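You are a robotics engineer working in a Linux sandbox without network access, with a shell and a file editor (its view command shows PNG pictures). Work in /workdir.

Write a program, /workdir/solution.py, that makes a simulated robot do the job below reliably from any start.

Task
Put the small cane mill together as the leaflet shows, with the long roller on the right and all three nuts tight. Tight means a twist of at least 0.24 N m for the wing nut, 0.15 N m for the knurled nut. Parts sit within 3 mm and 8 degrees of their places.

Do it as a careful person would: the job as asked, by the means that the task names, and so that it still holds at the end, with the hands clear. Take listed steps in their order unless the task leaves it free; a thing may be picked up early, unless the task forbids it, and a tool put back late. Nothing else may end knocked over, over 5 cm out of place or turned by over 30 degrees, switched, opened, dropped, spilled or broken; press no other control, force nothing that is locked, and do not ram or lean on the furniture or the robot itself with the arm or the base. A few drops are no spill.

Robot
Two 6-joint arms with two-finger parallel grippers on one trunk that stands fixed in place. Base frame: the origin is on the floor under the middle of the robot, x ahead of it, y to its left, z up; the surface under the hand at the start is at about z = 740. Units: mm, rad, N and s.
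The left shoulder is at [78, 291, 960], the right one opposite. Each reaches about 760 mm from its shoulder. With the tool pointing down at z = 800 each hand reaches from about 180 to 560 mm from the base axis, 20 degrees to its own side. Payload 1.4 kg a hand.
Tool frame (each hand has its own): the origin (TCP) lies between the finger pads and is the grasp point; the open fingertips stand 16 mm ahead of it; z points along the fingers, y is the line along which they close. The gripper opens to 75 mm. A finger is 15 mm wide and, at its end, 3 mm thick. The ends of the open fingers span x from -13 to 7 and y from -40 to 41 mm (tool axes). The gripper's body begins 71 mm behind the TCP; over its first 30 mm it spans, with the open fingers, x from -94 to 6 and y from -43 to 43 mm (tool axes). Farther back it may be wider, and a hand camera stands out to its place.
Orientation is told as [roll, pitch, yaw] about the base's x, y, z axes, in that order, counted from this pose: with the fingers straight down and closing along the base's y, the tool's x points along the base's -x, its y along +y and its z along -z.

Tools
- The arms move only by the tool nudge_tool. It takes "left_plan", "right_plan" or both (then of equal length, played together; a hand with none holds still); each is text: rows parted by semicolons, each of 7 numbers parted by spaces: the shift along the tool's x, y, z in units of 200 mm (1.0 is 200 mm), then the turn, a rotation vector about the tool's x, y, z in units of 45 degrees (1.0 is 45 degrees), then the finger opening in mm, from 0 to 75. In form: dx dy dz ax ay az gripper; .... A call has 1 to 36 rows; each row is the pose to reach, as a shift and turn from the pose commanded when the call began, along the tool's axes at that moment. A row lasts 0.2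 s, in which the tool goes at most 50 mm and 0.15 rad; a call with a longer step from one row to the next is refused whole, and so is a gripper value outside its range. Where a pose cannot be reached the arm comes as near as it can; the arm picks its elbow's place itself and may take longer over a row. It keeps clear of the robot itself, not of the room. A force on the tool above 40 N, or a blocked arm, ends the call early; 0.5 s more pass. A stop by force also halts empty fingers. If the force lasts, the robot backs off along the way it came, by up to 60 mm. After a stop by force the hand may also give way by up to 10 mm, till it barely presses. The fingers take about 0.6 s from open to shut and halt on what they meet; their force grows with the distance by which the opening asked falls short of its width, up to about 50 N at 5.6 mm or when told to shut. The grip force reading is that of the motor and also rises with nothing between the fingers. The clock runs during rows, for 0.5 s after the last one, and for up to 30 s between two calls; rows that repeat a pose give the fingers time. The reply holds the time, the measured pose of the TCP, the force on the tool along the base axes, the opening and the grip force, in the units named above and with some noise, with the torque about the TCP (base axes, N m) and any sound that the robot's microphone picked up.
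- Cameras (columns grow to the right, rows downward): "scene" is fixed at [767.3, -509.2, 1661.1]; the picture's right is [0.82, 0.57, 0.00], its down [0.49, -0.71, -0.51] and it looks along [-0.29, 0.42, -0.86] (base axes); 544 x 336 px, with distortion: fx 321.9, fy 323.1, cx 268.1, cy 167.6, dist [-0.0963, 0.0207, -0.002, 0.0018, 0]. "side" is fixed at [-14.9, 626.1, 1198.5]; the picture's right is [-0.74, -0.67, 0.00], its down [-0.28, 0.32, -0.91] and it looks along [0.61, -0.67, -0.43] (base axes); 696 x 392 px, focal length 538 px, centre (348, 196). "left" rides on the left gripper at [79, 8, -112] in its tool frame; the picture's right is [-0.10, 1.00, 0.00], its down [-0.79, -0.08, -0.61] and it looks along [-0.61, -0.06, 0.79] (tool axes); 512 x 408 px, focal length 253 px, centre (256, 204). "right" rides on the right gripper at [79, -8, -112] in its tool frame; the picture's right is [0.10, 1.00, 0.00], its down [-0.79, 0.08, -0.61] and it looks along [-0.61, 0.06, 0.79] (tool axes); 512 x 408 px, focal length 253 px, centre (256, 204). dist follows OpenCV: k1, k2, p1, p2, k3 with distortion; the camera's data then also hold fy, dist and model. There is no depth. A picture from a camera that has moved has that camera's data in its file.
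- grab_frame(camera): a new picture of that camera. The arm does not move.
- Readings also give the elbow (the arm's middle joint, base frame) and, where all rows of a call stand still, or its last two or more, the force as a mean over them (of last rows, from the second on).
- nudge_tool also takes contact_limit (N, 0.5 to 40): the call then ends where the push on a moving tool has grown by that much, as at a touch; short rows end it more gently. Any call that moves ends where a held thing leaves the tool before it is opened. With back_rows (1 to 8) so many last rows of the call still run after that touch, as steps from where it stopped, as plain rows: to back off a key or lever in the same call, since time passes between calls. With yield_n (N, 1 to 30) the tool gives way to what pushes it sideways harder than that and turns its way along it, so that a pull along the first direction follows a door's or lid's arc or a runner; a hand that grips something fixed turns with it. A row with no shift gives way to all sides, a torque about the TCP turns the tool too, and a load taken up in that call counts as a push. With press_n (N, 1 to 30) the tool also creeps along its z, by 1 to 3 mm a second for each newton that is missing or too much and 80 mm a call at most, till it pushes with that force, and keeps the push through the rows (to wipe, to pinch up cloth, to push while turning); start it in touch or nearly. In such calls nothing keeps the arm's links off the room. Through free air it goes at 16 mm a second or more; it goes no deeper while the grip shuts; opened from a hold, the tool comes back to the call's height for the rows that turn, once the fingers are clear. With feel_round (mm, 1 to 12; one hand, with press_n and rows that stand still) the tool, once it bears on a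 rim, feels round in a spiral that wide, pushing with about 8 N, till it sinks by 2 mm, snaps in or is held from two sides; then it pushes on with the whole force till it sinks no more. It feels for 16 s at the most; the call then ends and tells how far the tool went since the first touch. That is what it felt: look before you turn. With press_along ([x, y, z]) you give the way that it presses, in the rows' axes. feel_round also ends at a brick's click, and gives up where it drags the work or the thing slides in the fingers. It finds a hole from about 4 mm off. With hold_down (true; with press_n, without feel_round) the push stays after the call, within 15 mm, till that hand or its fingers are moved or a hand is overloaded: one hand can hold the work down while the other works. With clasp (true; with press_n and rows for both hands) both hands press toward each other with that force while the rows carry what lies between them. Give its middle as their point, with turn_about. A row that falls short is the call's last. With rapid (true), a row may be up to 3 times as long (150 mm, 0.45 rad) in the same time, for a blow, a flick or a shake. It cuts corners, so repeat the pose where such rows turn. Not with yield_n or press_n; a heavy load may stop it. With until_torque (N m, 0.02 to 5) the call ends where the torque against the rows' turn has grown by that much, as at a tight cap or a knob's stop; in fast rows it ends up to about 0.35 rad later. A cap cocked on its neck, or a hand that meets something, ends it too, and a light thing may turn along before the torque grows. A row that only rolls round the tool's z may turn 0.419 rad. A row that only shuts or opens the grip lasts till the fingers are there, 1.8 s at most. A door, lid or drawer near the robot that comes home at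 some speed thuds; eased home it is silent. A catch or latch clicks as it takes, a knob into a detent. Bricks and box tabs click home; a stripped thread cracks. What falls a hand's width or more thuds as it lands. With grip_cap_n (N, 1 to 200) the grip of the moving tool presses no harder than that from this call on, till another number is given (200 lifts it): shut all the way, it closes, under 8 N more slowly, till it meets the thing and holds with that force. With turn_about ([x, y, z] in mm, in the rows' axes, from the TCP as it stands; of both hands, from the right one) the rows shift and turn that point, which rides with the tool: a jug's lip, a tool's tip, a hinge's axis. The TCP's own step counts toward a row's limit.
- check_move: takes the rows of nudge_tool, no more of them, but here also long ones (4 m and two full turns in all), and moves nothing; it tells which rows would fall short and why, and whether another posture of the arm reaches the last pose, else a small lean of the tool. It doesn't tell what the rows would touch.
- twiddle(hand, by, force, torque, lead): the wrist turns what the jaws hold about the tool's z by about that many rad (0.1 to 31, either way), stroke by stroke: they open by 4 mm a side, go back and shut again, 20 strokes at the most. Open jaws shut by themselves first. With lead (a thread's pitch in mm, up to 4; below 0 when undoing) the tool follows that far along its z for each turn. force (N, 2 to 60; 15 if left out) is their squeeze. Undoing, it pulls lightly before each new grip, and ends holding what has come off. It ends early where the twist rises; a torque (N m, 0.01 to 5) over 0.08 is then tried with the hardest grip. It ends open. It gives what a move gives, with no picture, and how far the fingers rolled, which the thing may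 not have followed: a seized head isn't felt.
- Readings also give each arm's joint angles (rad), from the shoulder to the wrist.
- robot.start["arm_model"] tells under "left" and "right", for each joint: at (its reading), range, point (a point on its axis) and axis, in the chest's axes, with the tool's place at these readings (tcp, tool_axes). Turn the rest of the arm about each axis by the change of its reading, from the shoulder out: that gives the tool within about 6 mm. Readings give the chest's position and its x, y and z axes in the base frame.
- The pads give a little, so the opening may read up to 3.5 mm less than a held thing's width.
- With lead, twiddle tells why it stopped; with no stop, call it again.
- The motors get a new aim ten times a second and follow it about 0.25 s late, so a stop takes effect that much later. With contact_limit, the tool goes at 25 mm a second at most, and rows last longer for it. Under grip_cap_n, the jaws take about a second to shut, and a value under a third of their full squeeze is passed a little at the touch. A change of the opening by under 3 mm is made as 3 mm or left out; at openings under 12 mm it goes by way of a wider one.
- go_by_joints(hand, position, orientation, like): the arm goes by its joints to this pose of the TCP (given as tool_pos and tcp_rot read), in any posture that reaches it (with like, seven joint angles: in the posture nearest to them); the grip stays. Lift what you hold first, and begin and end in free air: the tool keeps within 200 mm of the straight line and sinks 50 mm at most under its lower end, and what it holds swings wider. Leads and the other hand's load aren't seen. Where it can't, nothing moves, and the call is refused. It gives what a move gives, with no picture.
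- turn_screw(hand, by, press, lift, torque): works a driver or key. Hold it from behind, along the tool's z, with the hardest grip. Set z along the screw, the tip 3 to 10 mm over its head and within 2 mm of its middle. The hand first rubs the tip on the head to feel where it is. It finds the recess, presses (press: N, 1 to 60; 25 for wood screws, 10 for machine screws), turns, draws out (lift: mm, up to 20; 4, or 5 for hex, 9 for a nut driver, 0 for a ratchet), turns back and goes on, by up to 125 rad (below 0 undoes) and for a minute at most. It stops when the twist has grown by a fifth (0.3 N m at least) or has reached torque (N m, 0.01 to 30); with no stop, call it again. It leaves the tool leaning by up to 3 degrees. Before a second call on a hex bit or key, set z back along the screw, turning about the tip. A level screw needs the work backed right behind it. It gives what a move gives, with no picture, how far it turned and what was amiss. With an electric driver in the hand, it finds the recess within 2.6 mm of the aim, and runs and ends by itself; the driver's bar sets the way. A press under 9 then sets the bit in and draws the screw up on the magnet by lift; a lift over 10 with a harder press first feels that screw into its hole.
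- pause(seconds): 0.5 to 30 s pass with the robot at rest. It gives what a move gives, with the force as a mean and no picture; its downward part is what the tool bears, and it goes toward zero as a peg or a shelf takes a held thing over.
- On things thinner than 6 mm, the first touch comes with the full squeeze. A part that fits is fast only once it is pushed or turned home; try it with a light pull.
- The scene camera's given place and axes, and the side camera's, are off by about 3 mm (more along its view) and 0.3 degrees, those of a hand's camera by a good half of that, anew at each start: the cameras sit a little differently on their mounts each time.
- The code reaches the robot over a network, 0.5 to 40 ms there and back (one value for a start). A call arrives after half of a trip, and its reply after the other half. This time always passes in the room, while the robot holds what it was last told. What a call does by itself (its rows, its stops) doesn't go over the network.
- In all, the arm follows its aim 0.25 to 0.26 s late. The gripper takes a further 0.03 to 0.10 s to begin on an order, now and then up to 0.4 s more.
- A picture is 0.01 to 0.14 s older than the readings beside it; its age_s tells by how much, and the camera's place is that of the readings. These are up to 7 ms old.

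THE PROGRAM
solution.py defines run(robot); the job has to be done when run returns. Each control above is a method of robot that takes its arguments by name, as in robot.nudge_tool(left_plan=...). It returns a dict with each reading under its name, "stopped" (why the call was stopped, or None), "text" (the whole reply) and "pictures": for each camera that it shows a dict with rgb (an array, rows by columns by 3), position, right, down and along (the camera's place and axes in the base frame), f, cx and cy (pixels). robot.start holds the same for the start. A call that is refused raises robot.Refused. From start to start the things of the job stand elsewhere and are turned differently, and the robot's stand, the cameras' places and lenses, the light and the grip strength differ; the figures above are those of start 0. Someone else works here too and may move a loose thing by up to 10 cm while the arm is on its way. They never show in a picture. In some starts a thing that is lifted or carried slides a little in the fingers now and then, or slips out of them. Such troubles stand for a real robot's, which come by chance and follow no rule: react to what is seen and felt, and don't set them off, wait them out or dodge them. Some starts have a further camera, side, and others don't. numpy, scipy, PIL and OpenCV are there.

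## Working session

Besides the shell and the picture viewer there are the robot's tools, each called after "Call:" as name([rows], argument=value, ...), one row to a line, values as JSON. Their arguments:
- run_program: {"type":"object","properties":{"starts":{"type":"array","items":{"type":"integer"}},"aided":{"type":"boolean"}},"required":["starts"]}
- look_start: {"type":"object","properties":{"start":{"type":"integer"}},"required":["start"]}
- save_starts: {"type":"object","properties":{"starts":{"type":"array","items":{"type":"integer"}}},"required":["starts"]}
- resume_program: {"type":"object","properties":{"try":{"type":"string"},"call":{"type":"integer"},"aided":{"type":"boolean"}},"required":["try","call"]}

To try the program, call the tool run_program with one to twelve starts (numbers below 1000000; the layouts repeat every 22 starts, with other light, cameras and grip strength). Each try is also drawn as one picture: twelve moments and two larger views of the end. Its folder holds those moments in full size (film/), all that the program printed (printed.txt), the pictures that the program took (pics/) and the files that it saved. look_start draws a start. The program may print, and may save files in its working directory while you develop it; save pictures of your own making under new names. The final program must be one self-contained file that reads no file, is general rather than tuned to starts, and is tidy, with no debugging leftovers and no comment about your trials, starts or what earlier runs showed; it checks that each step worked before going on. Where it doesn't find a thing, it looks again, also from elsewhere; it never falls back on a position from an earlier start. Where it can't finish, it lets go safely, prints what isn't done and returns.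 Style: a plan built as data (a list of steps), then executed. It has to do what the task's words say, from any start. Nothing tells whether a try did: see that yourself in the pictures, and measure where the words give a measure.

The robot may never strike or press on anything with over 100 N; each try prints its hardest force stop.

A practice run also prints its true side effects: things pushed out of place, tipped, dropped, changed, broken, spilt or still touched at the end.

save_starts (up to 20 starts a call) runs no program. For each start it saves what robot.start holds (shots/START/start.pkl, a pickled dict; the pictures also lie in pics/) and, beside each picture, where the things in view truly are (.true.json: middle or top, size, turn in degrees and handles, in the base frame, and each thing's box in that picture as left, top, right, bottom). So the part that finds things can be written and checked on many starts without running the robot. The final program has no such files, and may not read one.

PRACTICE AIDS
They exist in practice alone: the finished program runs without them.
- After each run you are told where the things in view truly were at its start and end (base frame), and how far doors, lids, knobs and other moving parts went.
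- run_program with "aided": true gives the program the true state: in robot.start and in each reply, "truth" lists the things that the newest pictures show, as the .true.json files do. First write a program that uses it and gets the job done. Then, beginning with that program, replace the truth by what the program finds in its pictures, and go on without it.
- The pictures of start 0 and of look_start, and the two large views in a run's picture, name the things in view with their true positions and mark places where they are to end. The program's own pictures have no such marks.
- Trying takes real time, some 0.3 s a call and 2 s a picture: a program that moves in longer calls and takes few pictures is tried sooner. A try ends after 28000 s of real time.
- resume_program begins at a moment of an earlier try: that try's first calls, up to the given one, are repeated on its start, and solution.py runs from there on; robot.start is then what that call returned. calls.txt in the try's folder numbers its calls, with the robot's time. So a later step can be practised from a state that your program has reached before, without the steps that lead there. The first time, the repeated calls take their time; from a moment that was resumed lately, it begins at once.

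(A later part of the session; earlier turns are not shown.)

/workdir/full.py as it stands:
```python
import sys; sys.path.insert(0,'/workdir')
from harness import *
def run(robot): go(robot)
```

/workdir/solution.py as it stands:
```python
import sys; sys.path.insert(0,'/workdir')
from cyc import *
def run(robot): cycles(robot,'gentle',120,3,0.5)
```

```bash
cd /workdir && cat src/60_world.py src/70_routes.py
```

```text
# ------------------------------------------------------------------------------------- world

# How each kind of thing stands: its heights over the table, the turn after which it looks the
# same, and the share of its edges that must show for it to count as found.
Stance = namedtuple('Stance', 'heights period share')
STANCES = {
    'mill': Stance([0], 4 * QUARTER, 0.34),
    'plate': Stance([12, 0], 2 * QUARTER, 0.45),
    'crank': Stance([0], 4 * QUARTER, 0.38),
    'gear': Stance([0], QUARTER, 0.2),
    'long roller': Stance([8], QUARTER, 0.33),
    'short roller': Stance([8], QUARTER, 0.33),
    'bush': Stance([0], 0, 0.38),
    'knurled nut': Stance([0], 0, 0.38),
    'strainer': Stance([0], 0, 0.38),
    'wing nut': Stance([0], 2 * QUARTER, 0.35),
}
LOOKALIKES = [['plate'], ['crank'], ['gear'], ['long roller', 'short roller'], ['bush', 'knurled nut'],
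              ['strainer', 'wing nut']]
NUDGE = np.array([3, 3, 0.5, 0.02, 0.02, 0.15])
SLIP = np.array([2.5, 0.2, 2.5, 0.01, 0.08, 0.02])
Find = namedtuple('Find', 'merit pose')


def standing(position=3.0, yaw=0.1):
    """The uncertainty of something that stands on the table."""
    return np.array([position, position, 0.25, 0.003, 0.003, yaw])


def yaws(kind, step):
    period = STANCES[kind].period
    return np.linspace(0, period, max(1, round(period / step)), endpoint=False)


def best_fit(fits):
    return max(fits, key=lambda fit: fit.share if fit else -1)


class World:
    """What is known of the table and the hands, kept up to date by pictures."""

    GRAIN = np.diag(np.square([0.08] * 3 + [0.0015] * 3))
    LIKELY, SURE = 0.22, 0.34

    def __init__(self, robot, kinds):
        self.robot, self.belief = robot, Belief()
        self.left, self.right = self.arms = [Arm(robot, self.belief, side) for side in ('left', 'right')]
        self.mill, self.rest, self.block = (Thing(self.belief, kind) for kind in ('mill', 'rest', 'block'))
        self.things, self.lost = [], [Thing(self.belief, kind) for kind in kinds]
        self.fitted, self.tried, self.steadying = {}, [], None

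    def other(self, arm):
        return self.arms[arm is self.left]

    def loose(self, kind):
        return [thing for thing in self.things if thing.kind == kind and thing.parent is None]

    def on_mill(self, thing):
        """A thing's pose in the mill's axes."""
        return inverse(self.mill.pose) @ thing.pose

    def admit(self, thing, parent, T, sigmas):
        thing.put(parent, T, sigmas)
        self.things += [thing] * (thing not in self.things)
        self.lost = [each for each in self.lost if each is not thing]

    def lose(self, thing):
        thing.put(None, thing.pose, [0] * 6)
        self.things.remove(thing)
        self.lost.append(thing)

    # following things

    def fitter(self, picture, shape, but=None):
        bodies = picture.hands + [(thing.shape, thing.pose) for thing in self.things if thing is not but]
        return Fitter(picture, shape, bodies)

    def shoot(self, arm, but=None):
        """A new picture from this arm's camera, placed by the fingers and the standing things that it shows."""
        arm.catch_up()
        picture = Picture(self.robot.grab_frame(camera=arm.side)['pictures'][arm.side], arm.camera)
        if not arm.held:
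            for finger in arm.fingers:
                self.sight(picture, finger)
        self.refresh(picture)
        for thing in self.things:
            if thing is not but and not isinstance(thing.parent, Arm):
                self.sight(picture, thing)
        return picture

    def refresh(self, picture):
        picture.fix()
        picture.hands = [(part.shape, part.pose) for arm in self.arms for part in arm.parts
                         if part.kind != 'camera' or arm.camera is not picture.camera]

    def doubt(self, picture, thing):
        """The covariance of a thing's pose as this picture's camera sees it."""
        rows = self.belief.relation(thing, picture.camera)
        return rows @ self.belief.spread @ rows.T + self.GRAIN

    def match(self, picture, thing, turn=0.0, jolt=np.zeros((6, 6)), widest=np.inf):
        """Fits a thing to the picture near where it is expected."""
        spread = self.doubt(picture, thing) + jolt @ jolt.T
        return self.fitter(picture, thing.shape, thing).fit(thing.pose @ flat_pose(yaw=turn), spread, widest)

    def learn(self, picture, thing, fit):
        if fit and fit.share > self.LIKELY:
            self.belief.observe(thing, picture.camera, inverse(picture.pose) @ fit.pose, self.doubt(picture, thing), fit.spread)
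            self.refresh(picture) if picture.hands else picture.fix()
        return fit

    def sight(self, picture, thing):
        """Learns from a thing's edges if they are there; returns the fit, or None if too little shows."""
        return self.learn(picture, thing, self.match(picture, thing))

    def track(self, picture, thing, jolt):
        """Fits a thing that may have been moved along the jolt's columns; also tells whether it was."""
        steady = self.match(picture, thing)
        for scale in (1, 2.5):
            moved = steady and self.match(picture, thing, jolt=scale * jolt)
            if moved and moved.share > max(self.SURE, steady.share + 0.15):
                self.belief.loosen(thing.slot, scale * jolt)
                return moved, True
            if not steady or steady.share > self.SURE:
                break
        return steady, False

    def follow_held(self, picture, thing, settled):
        """A held thing's own camera shows whether it has slid, but cannot well tell how far off it is."""
        slip = adjoint(inverse(thing.local) @ pose(NIB)) * SLIP
        if not settled:
            self.belief.loosen(thing.slot, np.c_[slip / 8, np.diag([0.3] * 3 + [0.005] * 3)])
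        fit, slid = self.track(picture, thing, slip)
        if slid or not settled:
            self.learn(picture, thing, fit)
            sight = unit(apply(inverse(thing.pose), picture.eye) - thing.shape.centre)
            self.belief.loosen(thing.slot, np.r_[1.2 * sight, 0, 0, 0][:, None])
        return fit

    def follow_turned(self, picture, thing, jolt):
        """Finds a thing again that may be turned by any angle."""
        self.belief.loosen(thing.slot, jolt)
        turns = yaws(thing.kind, 15 * DEG) if thing.shape.girth < 40 else [0]
        fit = best_fit(self.match(picture, thing, turn) for turn in turns)
        if fit and fit.share > self.LIKELY:
            turn = wrap(yaw_of(inverse(thing.pose) @ fit.pose), STANCES[thing.kind].period or 1e-6)
            thing.local = thing.local @ flat_pose(yaw=turn)
        return self.sight(picture, thing)

    def look(self, arm, thing, settled=True):
        """Takes a picture and learns from it, last about this thing; returns the share of its edges that showed."""
        picture = self.shoot(arm, thing)
        if thing.parent is arm:
            fit = self.follow_held(picture, thing, settled)
        elif isinstance(thing.parent, Arm):
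            self.belief.loosen(thing.slot, [0.1] * 3 + [0.002] * 3)
            fit = self.sight(picture, thing)
        elif not settled:
            fit = self.follow_turned(picture, thing, [0, 0, 0, 0, 0, 0.15] if thing.parent else NUDGE)
        elif thing.parent:
            fit = self.sight(picture, thing)
        else:
            fit = self.learn(picture, thing, self.track(picture, thing, np.diag(NUDGE))[0])
        return self.share_shown(picture, thing, fit)

    def share_shown(self, picture, thing, fit):
        """The mill's own edges must not pass for those of a part."""
        if not fit or fit.share < self.LIKELY:
            return 0
        return fit.share * (thing.shape.colours[0] == 'green' or self.fitter(picture, thing.shape, thing).greenness(fit.pose) < 0.5)

    # finding things

    def charts(self, pictures):
        """Each picture's colour maps, with what is known already left out."""
        masks = (sum(picture.outline(*body) for body in self.fitter(picture, None).screens) for picture in pictures)
        return [picture.colours(cv2.dilate(mask, np.ones((3, 3))) > 0) for picture, mask in zip(pictures, masks)]

    def votes(self, kind, pictures, charts):
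        """The poses at which this kind's colours best stand out in the pictures, each with its score."""
        shape, probes = SHAPES[kind], SHAPES[kind].probes()
        colour, points = next(iter(probes.items()))
        middle = points[:, 2].mean() * UP
        heart = {colour: points[np.argsort(np.linalg.norm(points - middle, axis=1))[:6]]}
        ring = {colour: middle + [(shape.girth + 12) * rot_z(a)[0] for a in np.arange(10) * np.pi / 5]}

        def vote(spots, yaw, probes):
            evidence = np.vstack([picture.sample(chart[colour], spots, points @ rot_z(-yaw))
                                  for picture, chart in zip(pictures, charts) for colour, points in probes.items()])
            return evidence.sum(0) / (abs(evidence).sum(0) + 0.5 * len(evidence) / len(pictures))

        def contrast(spots):
            return vote(spots, 0, heart) > np.maximum(vote(spots, 0, ring) + 0.4, 0)

        found = []
        for height in STANCES[kind].heights:
            spots = bench(max(3, shape.radius / 25)) + height * UP
            spots = np.vstack([part[contrast(part)] for part in np.array_split(spots, 4)])[:20000]
            if not len(spots):
                continue
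            turns = yaws(kind, 8 / shape.girth)
            scores = np.array([vote(spots, yaw, probes) for yaw in turns])
            best, turn = scores.max(0) - 0.3 * (vote(spots, 0, ring) + 0.8), turns[scores.argmax(0)]
            for _ in range(7):
                k = best.argmax()
                if best[k] > 0.15:
                    found.append((best[k], flat_pose(*spots[k], turn[k])))
                best[np.linalg.norm(spots - spots[k], axis=1) < 1.3 * shape.girth] = -1
        return found

    def find_mill(self, picture):
        """Looks for the mill's base, which then tells every later picture where its camera is."""
        for _, guess in self.votes('mill', [picture], self.charts([picture]))[:2]:
            self.mill.put(None, guess, standing(25, 0.15))
            fit = self.match(picture, self.mill, widest=8)
            if fit and fit.share > STANCES['mill'].share:
                self.learn(picture, self.mill, fit)
                self.things.append(self.mill)
                return True
        return False

    def judge(self, kind, vote, guess, pictures):
        """Fits a thing of this kind near the guess in the clearest pictures; None if it is not there."""
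        shape = SHAPES[kind]
        fitters = [self.fitter(picture, shape) for picture in pictures]
        fitters.sort(key=lambda fitter: -len(fitter.visible(guess)[0]) / np.linalg.norm(fitter.picture.eye - guess[:3, 3]))
        turns = yaws(kind, 15 * DEG) if shape.girth < 40 else [0]
        spread = np.diag(np.square(standing(3.5, 0.12 if shape.girth < 40 else 0.05)))
        best = best_fit(fitters[0].fit(guess @ flat_pose(yaw=turn), spread) for turn in turns)
        if not best:
            return None
        spread = np.diag(np.square(standing(2, 0.05)))
        fits = [best, *filter(None, (fitter.fit(best.pose, spread) for fitter in fitters[1:3]))]
        share, telltale = np.average([(fit.share, fit.telltale) for fit in fits], 0, [fit.count for fit in fits])
        return Find(share + (telltale + vote) / 2, upright(best.pose)) if share > STANCES[kind].share else None

    def search(self, pictures):
        """Looks for the lost things in the pictures, the big ones first."""
        for kinds in LOOKALIKES:
            wanted, sites = [thing for thing in self.lost if thing.kind in kinds], []
            charts = wanted and self.charts(pictures)
            for kind in sorted({thing.kind for thing in wanted}):
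                finds = (self.judge(kind, *candidate, pictures) for candidate in self.votes(kind, pictures, charts))
                for find in sorted(filter(None, finds), key=lambda find: -find.merit):
                    near = (site for site in sites for other in site.values()
                            if np.linalg.norm(other.pose[:2, 3] - find.pose[:2, 3]) < 1.4 * SHAPES[kind].girth)
                    site = next(near, {})
                    sites += [site] * (not site)
                    site.setdefault(kind, find)
            merits = [[site[thing.kind].merit if thing.kind in site else 0 for site in sites] for thing in wanted]
            for row, column in zip(*linear_sum_assignment(merits, maximize=True)) if sites else ():
                if merits[row][column]:
                    self.admit(wanted[row], None, sites[column][wanted[row].kind].pose, standing())
                    self.add_stand(wanted[row])

    def add_stand(self, thing):
        """The plate lies on a rest and the two rollers stand in a block."""
        rollers = [roller.position for roller in self.loose('long roller') + self.loose('short roller')]
        if thing.kind == 'plate' and thing.position[2] > TABLE + 6:
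            self.admit(self.rest, None, shifted(thing.pose, -12 * UP), standing())
        elif 'roller' in thing.kind and len(rollers) == 2:
            middle, (dx, dy, _) = np.mean(rollers, 0), rollers[1] - rollers[0]
            self.admit(self.block, None, flat_pose(*middle[:2], TABLE, np.arctan2(dy, dx)), standing())


# ------------------------------------------------------------------------------------ routes

def grip_pose(point, heading, tilt):
    """The tool's pose with the middle of its fingertips at this point."""
    R = tool_axes(heading, tilt)
    return pose(point - R @ NIB, R)


def bearing(arm, point):
    return np.arctan2(*(point - arm.linkage.foot)[1::-1])


def strain(arm, T):
    """How awkward this tool pose is for the arm; infinite if it is out of reach or meets the robot's body."""
    q = arm.linkage.solve(shifted(T, -arm.errors[6:9])) - arm.errors[:6]
    ends = np.minimum(q - Linkage.LOW, Linkage.HIGH - q)
    if arm.linkage.room(q) < 0.08 or (apply(T, [(92, 0, -128), (-100, 0, -150)])[:, 0] < [190, 245]).any():
        return np.inf
    return (max(0, 1.15 - q[2]) / 0.25) ** 2 + ((np.maximum(0.25 - ends, 0) / 0.15) ** 2).sum() + 0.3 * (q[4] - QUARTER) ** 2


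def hand_parts(arm, opening):
    return [(part.shape, pose((0, side * opening, 0))) for part, side in zip(arm.parts, (-0.5, 0.5, 0, 0))]


class Room:
    """Tells how far a hand, and what it holds, stays from everything else."""

    REACH = 40.0
    LEAST = np.array([[-0.4, -0.4, 8, 8], [-0.3, -0.3, 4, 4]])
    COMFORT = np.array([[12, 12, 28, 28], [0, 0, 14, 14]])

    def __init__(self, world, arm, opening=None, ignore=None, alone=False):
        self.parts = hand_parts(arm, opening or arm.opening)
        if arm.held and arm.held is not ignore:
            self.parts.append((arm.held.shape, arm.held.local))
        others = [] if alone else world.other(arm).parts
        self.bodies = [(thing.shape, inverse(thing.pose)) for thing in world.things + others
                       if thing is not arm.held and thing is not ignore]

    def reserve(self, arm, opening, T):
        """Keeps free the place that another hand will take at this pose."""
        self.bodies += [(shape, inverse(T @ local)) for shape, local in hand_parts(arm, opening)]

    def gap(self, part, P):
        least = self.REACH
        for shape, back in self.bodies:
            if np.linalg.norm(apply(back @ P, part.centre) - shape.centre) < shape.radius + part.radius + least:
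                least = min(least, shape.gap(apply(back @ P, part.skin), max(least, 0)))
        return least

    def gaps(self, T):
        """The free space round each of the hand's parts, and half its height, with the tool at this pose."""
        placed = [(part, T @ local) for part, local in self.parts]
        return np.array([[self.gap(part, P) for part, P in placed],
                         [((part.skin @ P[2, :3]).min() + P[2, 3] - TABLE) / 2 for part, P in placed]])

    def crowding(self, T):
        gaps = self.gaps(T)[:, :4]
        return np.inf if (gaps < self.LEAST).any() else ((np.maximum(self.COMFORT - gaps, 0) / 7) ** 2).sum()


def ranked(options, extra):
    """The (cost, choice) pairs, cheapest first, once each choice's extra cost is added; that is worked out only as needed."""
    queue = sorted((cost, index, False, choice) for index, (cost, choice) in enumerate(options))
    while queue and queue[0][0] < np.inf:
        cost, index, complete, choice = heapq.heappop(queue)
        if complete:
            yield cost, choice
        else:
            heapq.heappush(queue, (cost + extra(choice), index, True, choice))


def cheapest(options, extra):
    return next(ranked(options, extra), (np.inf, None))


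def stride(arm, a, b, pace):
    """Postures from a to b, at most about this many millimetres apart and closer at both ends."""
    step = difference(arm.linkage.forward(a), arm.linkage.forward(b))
    count = int(1.5 * max(np.linalg.norm(step[:3]), 250 * np.linalg.norm(step[3:]), 200 * abs(b - a).max()) / pace) + 1
    return [a + (b - a) * (1 - np.cos(angle)) / 2 for angle in np.linspace(0, np.pi, count + 1)[1:]]


def raised(arm, q, level):
    """A posture with the tool lifted to this height, and drawn in as far as that takes."""
    T = arm.true_pose(q)
    if level < T[2, 3] + 5:
        return q
    inward = unit((arm.linkage.foot - T[:3, 3]) * [1, 1, 0])
    postures = [arm.posture(shifted(T, (level - T[2, 3]) * UP + way * inward)) for way in range(0, 150, 10)]
    return Linkage.within(next((each for each in postures if each[2] > min(q[2], 0.75)), postures[-1]), 0.07)


def backed_off(arm, q):
    """A posture with the tool drawn back along the fingers and out to the arm's own side."""
    T = arm.true_pose(q)
    return Linkage.within(arm.posture(shifted(T, -50 * T[:3, 2] + [0, -50 * arm.linkage.sign, 0])), 0.07)


def feasible(world, arm, postures, afterwards=()):
    """Asks the robot whether the arm can go through these postures, and the other arm then through those."""
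    other = world.other(arm)
    postures = postures[::-1][::1 + len(postures) // 30][::-1]
    plans = arm.plan((q, arm.grip) for q in postures + postures[-1:] * len(afterwards))
    if afterwards:
        plans.update(other.plan((q, other.grip) for q in [other.aim] * len(postures) + afterwards))
    return not any('fall short' in key for key in world.robot.check_move(**plans))


def route(world, arm, goal, opening, afterwards):
    """The lowest way to a true pose that keeps clear of everything: the postures on the way up, and those after."""
    rooms, start, end = (Room(world, arm), Room(world, arm, opening)), arm.q, arm.posture(goal)
    ends = [(T[:3, 3], room.gaps(T)) for room, T in zip(rooms, (arm.pose, goal))]
    home = arm.posture(parking(arm))

    def postures(corners, pace):
        return [q for a, b in zip(corners, corners[1:]) if a is not b for q in stride(arm, a, b, pace)]

    def squeeze(legs):
        worst = 0
        for room, q in ((room, q) for room, leg in zip(rooms, legs) for q in postures(leg, 22)):
            T = arm.true_pose(q)
            needed = np.min([gaps + 0.25 * np.linalg.norm(T[:3, 3] - at) - 3 for at, gaps in ends], 0)
            worst = max(worst, (np.minimum(needed, 22) - room.gaps(T)).max())
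            if worst > 12:
                return np.inf
        return worst

    low, ways = min(at[2] for at, _ in ends), []
    for out, back in ((start, end), (backed_off(arm, start), end), (start, backed_off(arm, end))):
        for level, via in itertools.product(np.arange(low, max(low, 1080) + 1, 25), ([], [home])):
            cost, top = 0.01 * (level - low) + 3 * len(via) + 4 * (out is not start or back is not end), raised(arm, out, level)
            ways.append((cost, ([start, out, top], [top, *via, raised(arm, back, level), back, end])))
    for _, legs in itertools.islice(ranked(ways, squeeze), 8):
        up, onward = (postures(leg, 30) for leg in legs)
        if feasible(world, arm, up + onward, afterwards):
            return up, onward
    return None


def go_to_any(world, arm, choices, opening=None, afterwards=()):
    """Goes to the first of the (cost, pose) pairs to which there is a way; tells whether there was one."""
    for _, goal in itertools.islice(choices, 8):
        way = route(world, arm, goal, opening, afterwards)
        if way:
            arm.follow(way[0] + way[1], [arm.grip] * len(way[0]) + [opening or arm.grip] * len(way[1]))
            return True
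    return False


def travel(world, arm, goal, opening=None):
    if not go_to_any(world, arm, [(0, goal)], opening):
        raise Trouble(f'no free way for the {arm.side} arm')


def parking(arm):
    return pose((300, -380 * arm.linkage.sign, 1020), tool_axes(0, 0))


def parked(arm):
    return np.linalg.norm(arm.position - parking(arm)[:3, 3]) < 40


def park(world, arm):
    if arm is not world.steadying and not arm.held and not parked(arm):
        travel(world, arm, parking(arm), 75)


def overlook(world, arm, point):
    """Brings this arm's camera high over a point on the table, which then shows clear of the fingers."""
    options, room = [], Room(world, arm, 75)
    for turn, tilt, height in itertools.product((-20, 0, 20), range(-12, 55, 6), (220, 260)):
        R = tool_axes(bearing(arm, point) + turn * DEG, tilt * DEG)
        sight, eye = R @ [-0.34, 0, 0.94], R @ arm.camera.local[:3, 3]
        T = pose(point + sight * (eye[2] + height) / sight[2] - eye, R)
        options.append((strain(arm, T) + abs(tilt) / 15 + abs(turn) / 40 + height / 40, T))
    return go_to_any(world, arm, ranked(options, lambda T: 0 if room.gaps(T).min() > 25 else np.inf), 75)


def watch(world, arm, point, depth=0):
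    """Brings this arm's camera to where it sees the point well, while the other hand may go down by the depth."""
    other = world.other(arm)
    room, across = Room(world, arm, 75), unit(point - other.camera.position)
    screens = list(room.bodies)
    for rise in (-depth, 35):
        room.reserve(other, other.opening + GAPE, shifted(other.pose, rise * UP))
    ring = point + np.array([(12 * np.cos(a), 12 * np.sin(a), 3) for a in np.arange(8) * np.pi / 4])

    def view(T):
        eye = apply(T, arm.camera.local[:3, 3])
        hidden = sum(shape.hides(apply(back, ring), apply(back, eye), 2) for shape, back in screens) > 0
        least = min(room.gaps(T).min(), room.REACH)
        wrists = (each.linkage.chain(q)[1][3:5] for each, q in ((arm, arm.posture(T)), (other, other.q)))
        apart = cdist(*wrists).min()
        return np.inf if least < 18 or apart < 150 else 6 * hidden.mean() + (room.REACH - least) / 8 + max(0, 210 - apart) / 20

    options = []
    for turn, tilt, ahead in itertools.product(range(-75, 76, 15), range(0, 61, 12), (80, 110, 140, 180)):
        R = tool_axes(bearing(arm, point) + turn * DEG, tilt * DEG)
        T = pose(point - ahead * R[:, 2], R)
        alike = unit(point - apply(T, arm.camera.local[:3, 3])) @ across
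        options.append((strain(arm, T) / 2 + ahead / 50 + 5 * alike ** 2 + abs(tilt - 30) / 30, T))
    closer = np.array([-8, 8 * other.linkage.sign, 0])
    afterwards = [other.posture(shifted(other.pose, closer + rise * UP)) for rise in (0, 30, -depth)]
    return go_to_any(world, arm, ranked(options, view), 75, afterwards)
```

```bash
cd /workdir && cat src/75_grips.py src/80_handling.py
```

```text
# ------------------------------------------------------------------------------------- grips

# Where the fingertips go on a thing, the tool's headings that come to the same there, the width that
# the fingers meet and how far that may vary, and the least tilt that keeps the hand off the rest of it.
Grip = namedtuple('Grip', 'point headings width leeway tilt', defaults=[3.5, 0])
ROUND, SQUARE = tuple(np.arange(24) * 15 * DEG), tuple(np.arange(4) * QUARTER)
GRIPS = {
    'strainer': [Grip((0, 0, 17), ROUND, 28.6)],
    'bush': [Grip((0, 0, 16.3), ROUND, 25.2)],
    'short roller': [Grip((0, 0, 88), SQUARE, 8.2)],
    'long roller': [Grip((0, 0, 92), SQUARE, 8.2)],
    'plate': [Grip((0, 0, 2.5), SQUARE[::2], 32)],
    'wing nut': [Grip((0, 0, 4), SQUARE[::2], 15.5)],
    'gear': [Grip((0, 0, 12), SQUARE, 17)],
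    'crank': [Grip((42, 0, 4), (0,), 11, tilt=20 * DEG), Grip((42, 0, 4), (np.pi,), 11)],
    'knurled nut': [Grip((0, 0, 4), ROUND, 25)],
}
KNOB_GRIPS = [Grip((102.1, 0, 28), (heading,), 22.4) for heading in ROUND]
# These will do for moving a thing on the table, but are not exact enough for fitting it.
ROUGH_GRIPS = {'crank': KNOB_GRIPS, 'gear': [Grip((0, 0, 12), ROUND, 21, 7)]}
WEIGHTS = {'short roller': 5.5, 'long roller': 5.6, 'plate': 4.0, 'crank': 1.3, 'gear': 0.8, 'bush': 0.4}
GAPE = 18
Hold = namedtuple('Hold', 'arm grip tilt')
Carry = namedtuple('Carry', 'cost arm grip tilt tool goal', defaults=[None] * 5)


class Place:
    """The ways to hold a thing that stands at one of these poses, and what each costs."""

    def __init__(self, world, thing, poses, grips, care=1, rise=40):
        self.rooms = {(arm, width): Room(world, arm, width + GAPE, thing, alone=True)
                      for arm in world.arms for width in {grip.width for grip in grips}}
        self.options, self.chosen, self.pose = {}, {}, poses[0]
        for arm, grip, S in itertools.product(world.arms, grips, poses):
            point = apply(S, grip.point)
            headings = [yaw_of(S) + turn for turn in grip.headings if np.cos(yaw_of(S) + turn - bearing(arm, point)) > -0.2]
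            for heading, tilt in itertools.product(headings, np.arange(grip.tilt, 71 * DEG, 5 * DEG)):
                T = grip_pose(point, heading, tilt)
                failures = sum(tried.arm is arm and abs(tried.tilt - tilt) < 8 * DEG for tried in world.tried)
                cost = care * max(strain(arm, T), strain(arm, shifted(T, rise * UP))) + 0.5 * failures ** 2
                if cost < np.inf:
                    self.options.setdefault(Hold(arm, grip, tilt), []).append((cost, T))

    def least(self, hold):
        return min(cost for cost, _ in self.options[hold])

    def best(self, hold):
        """The cost, with the room round the hand counted in, and the tool's pose."""
        if hold not in self.chosen:
            self.chosen[hold] = cheapest(self.options[hold], self.rooms[hold.arm, hold.grip.width].crowding)
        return self.chosen[hold]


def plan_carry(start, end):
    """The best way to carry a thing from one place to another; the tool's pose is in the thing's axes."""
    def extra(hold):
        return sum(place.best(hold)[0] - place.least(hold) for place in (start, end))

    cost, hold = cheapest([(((hold.tilt - 0.4) / 0.4) ** 2 + start.least(hold) + end.least(hold), hold)
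                           for hold in start.options if hold in end.options], extra)
    if hold is None:
        return Carry(np.inf)
    tool = inverse(start.pose) @ start.best(hold)[1]
    return Carry(cost, *hold, tool, end.best(hold)[1] @ inverse(tool))


def plan_hold(place):
    """The best way to hold a thing where it is."""
    carry = plan_carry(place, place)
    if not carry.arm:
        raise Trouble('no hand can get at it')
    return carry


def free_spots(world, thing):
    """Poses on the table with room round the thing, the handiest first."""
    room = Room(world, world.left, ignore=thing, alone=True)
    spots = [flat_pose(x, y, TABLE, yaw) @ flat_pose(-thing.shape.centre[0])
             for x in range(340, 560, 50) for y in range(-420, 421, 60) for yaw in yaws(thing.kind, 30 * DEG)]

    def remoteness(T):
        middle = apply(T, thing.shape.centre)
        reach = min(np.linalg.norm((middle - arm.linkage.foot)[:2]) for arm in world.arms)
        return abs(reach - 390) + 0.3 * np.linalg.norm(middle - thing.position)

    return (T for T in sorted(spots, key=remoteness) if room.gap(thing.shape, T) > 30)


def plan_relay(world, thing, end, bound):
    """The first leg of a carry by way of the table, if both legs together cost less than the bound."""
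    grips = GRIPS[thing.kind] + ROUGH_GRIPS.get(thing.kind, [])
    start, best = Place(world, thing, [upright(thing.pose)], grips), None
    for count, T in enumerate(free_spots(world, thing)):
        if best and bound < 4 + count / 6:
            break
        onward = plan_carry(Place(world, thing, [T], GRIPS[thing.kind]), end).cost
        leg = onward < bound and plan_carry(start, Place(world, thing, [T], grips))
        if leg and leg.cost + onward < bound:
            best, bound = leg, leg.cost + onward
    return best


Sweep = namedtuple('Sweep', 'arm first last tilt')
NUT_GAPE = {'wing nut': 54, 'knurled nut': 44}


def nut_hold(world, seat, heading, tilt):
    """The fingertips go low on the nut, but stay clear of what lies under it."""
    height = (seat.tight + np.clip(world.on_mill(world.fitted[seat])[2, 3], seat.tight, seat.place[2])) / 2 + 6
    return grip_pose(apply(world.mill.pose, (*seat.place[:2], height)), heading, tilt)


def plan_sweep(world, seat, arms):
    """The arm, tilt and run of headings with which a nut is best turned."""
    options, nut = [], world.fitted[seat]
    for arm, tilt in itertools.product(arms, np.array([26, 32, 38, 46, 54]) * DEG):
        room = Room(world, arm, NUT_GAPE[nut.kind], nut, alone=not world.steadying)
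        headings = bearing(arm, nut.position) + np.arange(60, -61, -5) * DEG
        tools = [nut_hold(world, seat, heading, tilt) for heading in headings]
        free = [strain(arm, T) < 2.2 and (room.gaps(T)[0] > [0, 0, 12, 12]).all() for T in tools]
        for usable, run in itertools.groupby(zip(free, headings), lambda pair: pair[0]):
            run = [heading for _, heading in run]
            if usable and len(run) > 6:
                options.append((run[0] - run[-1] - 1.5 * abs(tilt - 32 * DEG), Sweep(arm, run[0], run[-1], tilt)))
    if not options:
        raise Trouble(f'no hand can turn the {nut.kind}')
    return max(options, key=lambda option: option[0])[1]


# ---------------------------------------------------------------------------------- handling

VIEWS = [
    [(470, -90), (430, -330), (620, -300), (470, 90), (430, 300), (620, 220)],
    [(330, -150), (600, -60), (600, -460), (380, -460), (330, 130), (640, 60), (570, 380), (350, 400)],
]


def survey(world, rounds, done):
    """Looks over the table, one round of points after another, until that has done what was wanted."""
    for points in rounds:
        views = []
        for x, y in points:
            arm = world.arms[int(y < 0)]
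            park(world, world.other(arm))
            if overlook(world, arm, np.array([x, y, TABLE])):
                picture = world.shoot(arm)
                if world.things or world.find_mill(picture):
                    views.append((picture, world.mill.pose))
        if views:
            world.search([picture.carry(world.mill.pose @ inverse(then)) for picture, then in views])
        if done():
            return True
    return False


def find(world, kind):
    """Looks for a lost thing, first where it was last and then all over the table."""
    def found():
        return bool(world.loose(kind))

    places = [thing.position[:2] for thing in world.lost if thing.kind == kind and thing.position.any()]
    near = [[place + step for step in steps] for place in places for steps in ([(0, 0)], [(-70, 0), (50, -80), (50, 80)])]
    if not found() and not survey(world, near + VIEWS, found):
        raise Trouble(f'the {kind} is nowhere to be seen')


def tool_on(thing, carry, rise=0):
    """The tool's pose for a grip on a standing thing, or so much above that."""
    level = upright(thing.pose)
    return shifted(level @ carry.tool, apply(thing.pose, carry.grip.point) - apply(level, carry.grip.point) + rise * UP)


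def clearance(thing, point):
    """How far the fingertips must rise from this point of a thing to be well above it."""
    skin = thing.shape.skin
    return skin[np.linalg.norm((skin - point)[:, :2], axis=1) < 30, 2].max() - point[2] + 16


def confirm(world, arm, thing, settled=True):
    if not world.look(arm, thing, settled) and not world.look(arm, thing, False):
        if thing.parent is None:
            world.lose(thing)
        raise Trouble(f'the {thing.kind} is not where it was')


def inspect(world, thing, carry):
    """Takes a close look at a thing from well above."""
    park(world, world.other(carry.arm))
    travel(world, carry.arm, tool_on(thing, carry, clearance(thing, carry.grip.point) + 30), 75)
    confirm(world, carry.arm, thing, False)


def reach(world, thing, carry, opening):
    """Brings the open fingers exactly to the grip's point."""
    arm, point = carry.arm, carry.grip.point
    park(world, world.other(arm))
    travel(world, arm, tool_on(thing, carry, clearance(thing, point)), opening)
    confirm(world, arm, thing)
    arm.glide(tool_on(thing, carry, 16))
    for tolerance in (1.3, 1.6, 2, 2.5, 3, 3.5):
        arm.ease(tool_on(thing, carry))
        confirm(world, arm, thing)
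        if np.linalg.norm(apply(arm.pose, NIB) - apply(thing.pose, point)) < tolerance:
            return
    raise Trouble(f'the fingers do not get to the {thing.kind}')


def grasp(world, thing, carry):
    arm, grip = carry.arm, carry.grip
    reach(world, thing, carry, grip.width + GAPE + 4)
    arm.set_grip(0)
    if abs(arm.opening - grip.width) > grip.leeway:
        raise Trouble(f'the fingers shut to {arm.opening:.0f} mm on the {thing.kind}')


def take(world, thing, carry):
    arm = carry.arm
    grasp(world, thing, carry)
    world.look(arm, thing)
    arm.held, arm.width, arm.origin = thing, arm.opening, upright(thing.pose)
    thing.hand_to(arm, [0.1] * 3 + [0.004] * 3)
    arm.bear(WEIGHTS.get(thing.kind, 0.1))
    arm.lift(35)
    check_held(world, arm, False)


def check_held(world, arm, settled=True):
    if arm.opening < arm.width / 2:
        raise Trouble(f'the {arm.held.kind} has slipped out of the fingers')
    if not world.look(arm, arm.held, settled) and not world.look(arm, arm.held, False):
        raise Trouble(f'the {arm.held.kind} does not show in the fingers')


def let_go(world, arm, parent, T, sigmas):
    """Opens the fingers on a thing that now stands at this pose, and rises clear of it."""
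    thing = arm.held
    point = apply(inverse(thing.local), NIB)
    arm.bear(0)
    arm.release(arm.width + GAPE)
    arm.held = None
    world.admit(thing, parent, T, sigmas)
    arm.lift(clearance(thing, point) + 4)


def set_down(world, arm, T):
    """Stands the held thing at this pose in the room; a roller goes back into its hole."""
    thing = arm.held
    rim = 14 * ('roller' in thing.kind)

    def tool(rise):
        return shifted(T, rise * UP) @ inverse(thing.local)

    travel(world, arm, tool(rim + 25))
    check_held(world, arm, False)
    for _ in range(1 + 2 * bool(rim)):
        arm.ease(tool(rim + 5))
    arm.dip(thing.position[2] - T[2, 3] + 4, thing.position)
    let_go(world, arm, None, flat_pose(*thing.position[:2], T[2, 3], yaw_of(thing.pose)), standing())
    confirm(world, arm, thing, False)


def fetch(world, kind, goals, rise):
    """Takes up a thing in a grip that suits one of the goals on the mill and the way down to it; returns the hand and that goal."""
    def places(thing):
        return (Place(world, thing, [upright(thing.pose)], GRIPS[kind]),
                Place(world, thing, [world.mill.pose @ goal for goal in goals], GRIPS[kind], 2, rise))

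    def first_sight(thing):
        carry = plan_carry(*places(thing))
        if not carry.arm:
            start = Place(world, thing, [upright(thing.pose)], GRIPS[kind] + ROUGH_GRIPS.get(kind, []))
            carry = plan_carry(start, start)._replace(cost=1e3)
        return carry, thing

    find(world, kind)
    carry, thing = min(map(first_sight, world.loose(kind)), key=lambda option: option[0].cost if option[0].arm else np.inf)
    if not carry.arm:
        raise Trouble(f'no hand reaches the {kind}')
    inspect(world, thing, carry)
    for relays_left in (2, 1, 0):
        start, end = places(thing)
        carry = plan_carry(start, end)
        leg = relays_left and carry.cost > 8 and 'roller' not in kind and plan_relay(world, thing, end, carry.cost - 4)
        if not leg:
            break
        take(world, thing, leg)
        set_down(world, leg.arm, upright(leg.goal))
    if not carry.arm:
        raise Trouble(f'no hand can carry the {kind} to its place')
    goal = inverse(world.mill.pose) @ carry.goal
    world.tried.append(carry)
    take(world, thing, carry)
    return carry.arm, flat_pose(*goals[0][:3, 3], yaw_of(goal))
```

```bash
cd /workdir && cat src/85_fitting.py src/90_nuts.py
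```

```text
# ----------------------------------------------------------------------------------- fitting

# Where a part goes, in the mill's axes: its place, the height at which it first meets what takes
# it, the way to put it in, its yaw (None for any), the seat of the roller whose square it sits on,
# and for a nut the height at which it is tight.
Seat = namedtuple('Seat', 'kind place rim way yaw shaft tight', defaults=[None] * 3)
SEATED = 1.6
PUSH = Grip((0, 0, 26), ROUND, 0)


class Insertion:
    """Brings a held thing to the entry of its seat, with the other hand's camera watching from the side."""

    def __init__(self, world, arm, seat, goal):
        self.world, self.arm, self.seat, self.goal = world, arm, seat, goal
        self.thing, self.watcher = arm.held, None

    def target(self, height):
        return self.world.mill.pose @ shifted(self.goal, (height - self.goal[2, 3]) * UP)

    def tool(self, height):
        return self.target(height) @ inverse(self.thing.local)

    def height(self):
        return self.world.on_mill(self.thing)[2, 3]

    def look(self, settled=True):
        check_held(self.world, self.arm, settled)
        if self.watcher:
            self.world.look(self.watcher, self.thing)

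    def approach(self):
        world, arm, rim = self.world, self.arm, self.seat.rim
        low = self.tool(rim + 10)
        travel(world, arm, arm.true_pose(raised(arm, arm.posture(low), low[2, 3] + 16)))
        check_held(world, arm, False)
        arm.ease(self.tool(rim + 10))
        if watch(world, world.other(arm), self.target(rim)[:3, 3], rim + 10 - self.goal[2, 3]):
            self.watcher = world.other(arm)
        self.look()

    def miss(self):
        """By how much the thing would miss its entry if the shoulder alone lowered it."""
        off = self.thing.position - self.target(self.seat.rim)[:3, 3]
        return np.linalg.norm(off - off[2] * self.arm.swoop(self.thing.position)[0])

    def aim(self):
        """Comes down again and again until the arm happens to rest right over the entry."""
        for tolerance in np.linspace(0.55, 1.3, 12):
            self.arm.ease(shifted(self.tool(self.seat.rim), 4 * self.arm.swoop(self.thing.position)[0]))
            if self.miss() < tolerance + 0.2:
                self.look()
                if self.miss() < tolerance:
                    return

    def wiggle(self):
        """Presses lightly and works the thing to and fro."""
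        centre = self.target(self.height())[:3, 3]
        square = self.seat.shaft is not None
        poses = [shifted(swung(self.tool(self.height()), centre, square * 0.16 * np.sin(angle / 3)),
                         2.2 * np.sin(angle / 6) * rot_z(angle)[0]) for angle in np.linspace(0, 6 * np.pi, 31)]
        self.arm.drag(poses, 4)

    def sinks_to(self, height):
        """Goes straight down, with a wiggle where it catches; tells whether it got there."""
        start = self.height()
        self.arm.drag([self.tool(each) for each in np.linspace(start, height - 1.5, int(abs(start - height) / 3) + 3)])
        if self.height() > height + 3:
            self.wiggle()
        return self.height() < height + 3

    def enter(self, depth):
        self.arm.dip(max(2, self.height() - self.seat.rim + depth), self.thing.position)

    def off_centre(self):
        return np.linalg.norm((self.world.on_mill(self.thing) - self.goal)[:2, 3])

    # The three ways to put a thing in; each tells whether it may now be let go.

    def lower(self):
        """All the way down, for what fits loosely."""
        rim, bottom = self.seat.rim, self.goal[2, 3]
        self.enter(6)
        if not all(map(self.sinks_to, np.linspace(rim, bottom, int((rim - bottom) / 13) + 2)[1:])):
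            return False
        for force in (5, 10):
            self.arm.press(force, self.thing.position)
            self.look(False)
            if self.height() < bottom + SEATED and self.off_centre() < 3 and lean_of(self.world.on_mill(self.thing)) < 6 * DEG:
                return True
        return False

    def press(self):
        """With a firm push, for what fits tightly."""
        self.enter(6)
        self.look()
        if self.off_centre() > 1.5:
            return False
        for force in (30, 36):
            self.arm.press(force, self.thing.position)
            self.look(False)
            if self.height() < self.goal[2, 3] + 1:
                break
        return self.height() < self.seat.rim - 4

    def land(self):
        """Upright and softly, with no push, for a roller: it would lever its bush askew or jump out of it."""
        bottom = self.goal[2, 3]
        self.enter(6)
        if not self.sinks_to(bottom + 6):
            return False
        self.look()
        for depth in (1, 3):
            self.arm.drag([self.tool(each) for each in np.linspace(self.height(), bottom - depth, 8)])
            if self.height() < bottom + 1:
                break
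        return self.height() < bottom + 3

    def run(self):
        self.approach()
        for _ in range(4):
            self.aim()
            if self.seat.way(self):
                return
            self.arm.relax()
            self.arm.lift(self.seat.rim + 12 - self.height())
            self.look(False)
        raise Trouble(f'the {self.thing.kind} does not go in')


def goals_for(world, seat):
    """The poses on the mill at which a part would sit right."""
    if seat.yaw is None:
        return [flat_pose(*seat.place, yaw) for yaw in yaws(seat.kind, 15 * DEG)]
    turn = wrap(yaw_of(world.on_mill(world.fitted[seat.shaft])) - seat.yaw, QUARTER) if seat.shaft else 0
    return [flat_pose(*seat.place, seat.yaw + turn)]


def examine(world, arm, seat, thing):
    """Finds out how a part that this hand has just left sits in its seat."""
    T = flat_pose(*seat.place, yaw_of(world.on_mill(thing)))
    cameras = [arm] + [world.other(arm)] * (not parked(world.other(arm)))
    for lean in (0.035, 0.12):
        world.admit(thing, world.mill, T, [0.6, 0.6, 40 * lean, lean, max(lean, 0.1 * (seat.kind == 'crank')), 0.04])
        if world.look(arm, thing) > STANCES[seat.kind].share:
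            world.fitted[seat] = thing
            return [world.look(each, thing) for each in cameras[1:]]
        arm.lift(15)
    world.fitted.pop(seat, None)
    world.lose(thing)
    raise Trouble(f'the {seat.kind} does not show in its seat')


def fit_part(world, seat):
    arm, goal = fetch(world, seat.kind, goals_for(world, seat), max(40, seat.rim + 10 - seat.place[2]))
    thing = arm.held
    Insertion(world, arm, seat, goal).run()
    for other in world.fitted.values():
        world.belief.loosen(other.slot, [0.2, 0.2, 0.1, 0.004, 0.004, 0.03 * (other.kind != 'plate')])
    let_go(world, arm, world.mill, goal, [0.5] * 3 + [0.02] * 3)
    examine(world, arm, seat, thing)


def push_home(world, seat):
    """Pushes a bush down with both fingertips if it stands proud or askew."""
    bush = world.fitted[seat]
    for force in (30, 36):
        T = world.on_mill(bush)
        if T[2, 3] + bush.shape.girth * lean_of(T) < seat.place[2] + 0.8:
            return
        carry = plan_hold(Place(world, bush, [upright(bush.pose)], [PUSH]))
        reach(world, bush, carry, GAPE)
        carry.arm.dip(6, apply(carry.arm.pose, NIB))
        carry.arm.press(force, apply(carry.arm.pose, NIB))
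        carry.arm.lift(22)
        examine(world, carry.arm, seat, bush)
    if world.on_mill(bush)[2, 3] > seat.place[2] + 2.5:
        raise Trouble('the bush does not go home')


def straighten(world, seat):
    """Takes a leaning roller by its top and sets it upright, and its bush with it."""
    roller = world.fitted[seat]
    for limit in (1.8, 2.2, 2.6):
        if lean_of(world.on_mill(roller)) < limit * DEG:
            return
        carry = plan_hold(Place(world, roller, [upright(roller.pose)], GRIPS[seat.kind]))
        arm = carry.arm
        grasp(world, roller, carry)
        goal = world.mill.pose @ flat_pose(*seat.place, yaw_of(world.on_mill(roller))) @ inverse(roller.pose) @ arm.pose
        aim = goal
        for _ in range(3):
            arm.drag([between(arm.pose, aim, share) for share in np.linspace(0, 1, 5)], 12)
            miss = (goal[:3, 3] - arm.position) * [1, 1, 0]
            if np.linalg.norm(miss) < 1:
                break
            aim = shifted(aim, 0.7 * miss)
        arm.release(carry.grip.width + GAPE)
        arm.lift(clearance(roller, carry.grip.point) + 4)
        watch(world, world.other(arm), apply(roller.pose, roller.shape.centre))
        examine(world, arm, seat, roller)


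# -------------------------------------------------------------------------------------- nuts

PITCH = 1.25
FREE, SNUG = 0.3, 0.42


class Spanner:
    """Turns a nut with the fingers, stroke by stroke."""

    def __init__(self, world, seat):
        self.world, self.seat, self.nut, self.gape = world, seat, world.fitted[seat], NUT_GAPE[seat.kind]
        arms = [arm for arm in world.arms if arm is not world.steadying]
        self.arm, self.first, self.last, self.tilt = plan_sweep(world, seat, arms)

    def hold(self, heading, rise=0):
        return shifted(nut_hold(self.world, self.seat, heading, self.tilt), rise * UP)

    def look(self):
        self.world.belief.loosen(self.nut.slot, [0.1, 0.1, 0.6, 0.003, 0.003, 0])
        confirm(self.world, self.arm, self.nut, False)

    def come(self):
        """Brings the open fingers over the nut."""
        park(self.world, self.world.other(self.arm))
        travel(self.world, self.arm, self.hold(self.first, 42), self.gape)
        self.look()
        self.arm.glide(self.hold(self.first, 18))

    def back(self):
        """Opens the fingers and turns them back round the nut."""
        arm, heading = self.arm, heading_of(self.arm.pose)
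        headings = np.linspace(heading, self.first, int(abs(self.first - heading) / 0.13) + 2)
        arm.release(self.gape)
        arm.follow([arm.posture(self.hold(each, 8)) for each in headings])

    def gripping(self):
        return self.arm.opening > 10

    def take(self, look):
        """Shuts the fingers on the nut, at the beginning of a stroke."""
        for tolerance in (3, 3, 3.5, 4, 4, 4.5, 5):
            self.arm.ease(self.hold(self.first))
            if look:
                self.look()
            if np.linalg.norm(self.arm.position - self.hold(self.first)[:3, 3]) < tolerance:
                self.arm.send([self.arm.aim] * 2, 0)
                if self.gripping():
                    return
                self.arm.set_grip(self.gape)
                look = True
        raise Trouble(f'the fingers miss the {self.nut.kind}')

    def turn(self, start, angles, **options):
        """Turns the nut from one angle to another, counted from this pose of the tool; tells whether it was stopped."""
        before, centre = heading_of(self.arm.pose), apply(self.world.mill.pose, self.seat.place)
        steps = np.linspace(*angles, int(abs(angles[1] - angles[0]) / 0.13) + 2)
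        stop = self.arm.drag([swung(start, centre, angle) for angle in steps], 2.5, **options)
        turned = wrap(heading_of(self.arm.pose) - before)
        self.nut.local = self.nut.local @ flat_pose(z=PITCH * turned / (2 * np.pi), yaw=turned)
        return bool(stop)

    def runs_free(self):
        """One quick stroke; tells whether the nut still turned easily."""
        start = self.arm.pose
        return not self.turn(start, (0, self.last - heading_of(start)), until_torque=0.3) and self.arm.moment[2] < SNUG

    def draw_up(self, torque):
        """Turns on in small steps until the torque is reached or the stroke is over; returns the torques felt."""
        start, felt = self.arm.pose, [0]
        angles = np.arange(0, self.last - heading_of(start), -7 * DEG)
        for step in itertools.takewhile(lambda _: self.gripping() and felt[-1] < torque, zip(angles, angles[1:])):
            self.turn(start, step)
            felt.append(self.arm.moment[2])
        return np.array(felt)

    def leave(self):
        self.arm.relax()
        self.arm.set_grip(self.gape)
        self.look()
        self.arm.lift(36)


def tighten(world, seat, torque):
    """Runs a nut down its thread and draws it up until the wrist reads this torque, and does so again in a new grip."""
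    spanner, snug, proofs = Spanner(world, seat), False, 0
    spanner.come()
    for stroke in range(int(70 / (spanner.first - spanner.last))):
        spanner.take(stroke % 5 == 0)
        if snug or not spanner.runs_free():
            felt = spanner.draw_up(torque)
            proofs = proofs * ((felt < FREE).sum() < 7) + (felt[-1] >= torque)
            if proofs == 2:
                break
            snug = felt[-1] > SNUG or not snug
        spanner.back()
    else:
        raise Trouble(f'the {seat.kind} does not get tight')
    spanner.leave()
    if world.on_mill(spanner.nut)[2, 3] > seat.tight + SEATED:
        raise Trouble(f'the {seat.kind} is stuck above its seat')


def hold_crank(world, seat, nut_seat):
    """One hand takes the crank by its knob and holds it level, out of the way of the hand that turns the nut."""
    crank, sweep = world.fitted[seat], plan_sweep(world, nut_seat, world.arms)
    place = Place(world, crank, [upright(crank.pose)], KNOB_GRIPS)
    place.options = {hold: options for hold, options in place.options.items() if hold.arm is not sweep.arm}
    for room, share in itertools.product(place.rooms.values(), (0.2, 0.5, 0.8)):
        heading = sweep.first + share * (sweep.last - sweep.first)
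        room.reserve(sweep.arm, NUT_GAPE[nut_seat.kind], nut_hold(world, nut_seat, heading, sweep.tilt))
    carry = plan_hold(place)
    world.belief.loosen(crank.slot, [0.5, 0.5, 0.5, 0.02, 0.03, 0.1])
    grasp(world, crank, carry)
    world.steadying = carry.arm
    world.admit(crank, world.mill, flat_pose(*seat.place[:2], seat.place[2] + 1, yaw_of(world.on_mill(crank))),
                [1, 1, 1, 0.03, 0.03, 0.03])
    carry.arm.glide(tool_on(crank, carry), 3)


def free_crank(world):
    arm, world.steadying = world.steadying, None
    if arm:
        arm.relax()
        arm.set_grip(KNOB_GRIPS[0].width + GAPE)
        arm.lift(48)
        park(world, arm)


def turn_crank(world, seat, nut_seat, yaw):
    """Turns the crank to this yaw by its nut, clockwise only, so that the nut stays tight."""
    crank, spanner = world.fitted[seat], Spanner(world, nut_seat)
    spanner.come()
    for _ in range(4):
        world.belief.loosen(crank.slot, [0.5, 0.5, 0.5, 0.02, 0.02, 0.1])
        confirm(world, spanner.arm, crank)
        angle = wrap(yaw - yaw_of(world.on_mill(crank)))
        if angle > -4 * DEG:
            break
        spanner.take(True)
        before = heading_of(spanner.arm.pose)
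        spanner.turn(spanner.arm.pose, (0, max(angle, spanner.last - before)))
        crank.local = crank.local @ flat_pose(yaw=wrap(heading_of(spanner.arm.pose) - before))
        spanner.back()
    spanner.leave()
```

```bash
cd /workdir && python3 build.py && cp full.py solution.py && cat build.py dev.py lg.sh && free -m
```

```text
import glob
open('/workdir/mill.py','w').write(''.join(open(f).read() for f in sorted(glob.glob('/workdir/src/*.py'))).rstrip()+'\n')
import os; os.environ['OPENBLAS_NUM_THREADS']='1'
import sys,pickle,time,copy; sys.path.insert(0,'/workdir')
import mill
from mill import *
from show import mont
np.set_printoptions(precision=2,suppress=True,linewidth=220)
NAMES={'brass bush':'bush','short roller':'short roller','long roller':'long roller','mill gear':'gear','bridge plate':'plate','mill crank':'crank','drain strainer':'strainer','wing nut':'wing nut','knurled nut':'knurled nut','bridge rest':'rest','drilled block':'block'}
def true_pose(t):
    k=NAMES.get(t['name']); T=flat_pose(*t['centre'][:2],t['foot_top_z'][0],t['yaw']*DEG)
    return k,(T@pose([-52,0,0]) if k=='crank' else T)
def overlay(w,pic,scale=2,things=None,box=None):
    im=cv2.resize((255*(pic.rgb[:,:,::-1]/255.)**.6).astype(np.uint8),None,fx=scale,fy=scale,interpolation=cv2.INTER_CUBIC)
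    for t in things or w.things+pic.camera.parent.fingers:
        f=w.fitter(pic,t.shape,t); f.MOST=900; P=f.visible(t.pose)[0]
        for p in (pic.project(apply(t.pose,P))[0]+.5)*scale-.5: cv2.circle(im,(int(p[0]*16),int(p[1]*16)),int(min(16,5*scale)),(255,0,255),-1,cv2.LINE_AA,4)
    im=np.ascontiguousarray(im[::-1,::-1])
    return im if box is None else im[int(box[1]*scale):int(box[3]*scale),int(box[0]*scale):int(box[2]*scale)]
class Fake:
    def __init__(s,start): s.start=start
def replay(w,e):
    a=getattr(w,e['side']); a.q,a.aim,a.opening=e['q'],e['aim'],e['opening']
    for f,s in zip(a.fingers,(-.5,.5)): f.local=pose((0,s*a.opening,0))
    a.catch_up(); return a,Picture(e['pic'],a.camera)
def truth_of(k):
    import json,glob
    return [true_pose(t) for t in json.load(open(f'/workdir/shots/{k%22}/pics/000_scene.true.json'))['things'] if t['name'] in NAMES]
def looks(run):
    import glob
    d=glob.glob(f'/workdir/runs/{int(run):03d}_*')[0]; L={}
    with open(d+'/looks.pkl','rb') as f:
        while True:
            try: e=pickle.load(f); L[e['n']]=e
            except EOFError: return L
class Cam: pass
def pic_of(e):
    c=Cam(); c.pose=e['cam']; return Picture(dict(rgb=cv2.imdecode(e['png'],1)[:,:,::-1],**e['lens']),c)
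def screens(e,T): return [(SHAPES[a],b) for a,b in e['things']+e['hands'] if abs(b-T).max()>1e-6]
def draw(p,items,scr,s=4,centre=None,b=40,col=(255,0,255)):
    im=cv2.resize((255*(p.rgb[:,:,::-1]/255.)**.6).astype(np.uint8),None,fx=s,fy=s,interpolation=cv2.INTER_CUBIC)
    for k,T in items:
        f=Fitter(p,SHAPES[k],[x for x in scr if abs(x[1]-T).max()>1e-6]); f.MOST=700 if k=='mill' else 260
        for x in (p.project(apply(T,f.visible(T)[0]))[0]+.5)*s-.5: cv2.circle(im,(int(x[0]*16),int(x[1]*16)),16,col,-1,cv2.LINE_AA,4)
    if centre is not None:
        u=np.clip(p.project(centre)[0],b,p.size-b); im=im[int((u[1]-b)*s):int((u[1]+b)*s),int((u[0]-b)*s):int((u[0]+b)*s)]
    return np.ascontiguousarray(im[::-1,::-1])
#!/bin/bash
# lg.sh RUN START from to
f=$(ls -d runs/$(printf %03d $1)_start$2)/log.txt
awk -v a=$3 -v b=$4 '{n=substr($1,2)+0; if(n>=a&&n<=b) print}' $f | grep -v "stops so far" | grep -v "${5:-zzzz}" | sed -e 's/  */ /g' -e 's/\[ /[/g' -e 's/\. / /g' -e 's/\.\]/]/g' | cut -c1-${W:-190}
               total        used        free      shared  buff/cache   available
Mem:            3984         288        3763          13         113        3695
Swap:              0           0           0
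```

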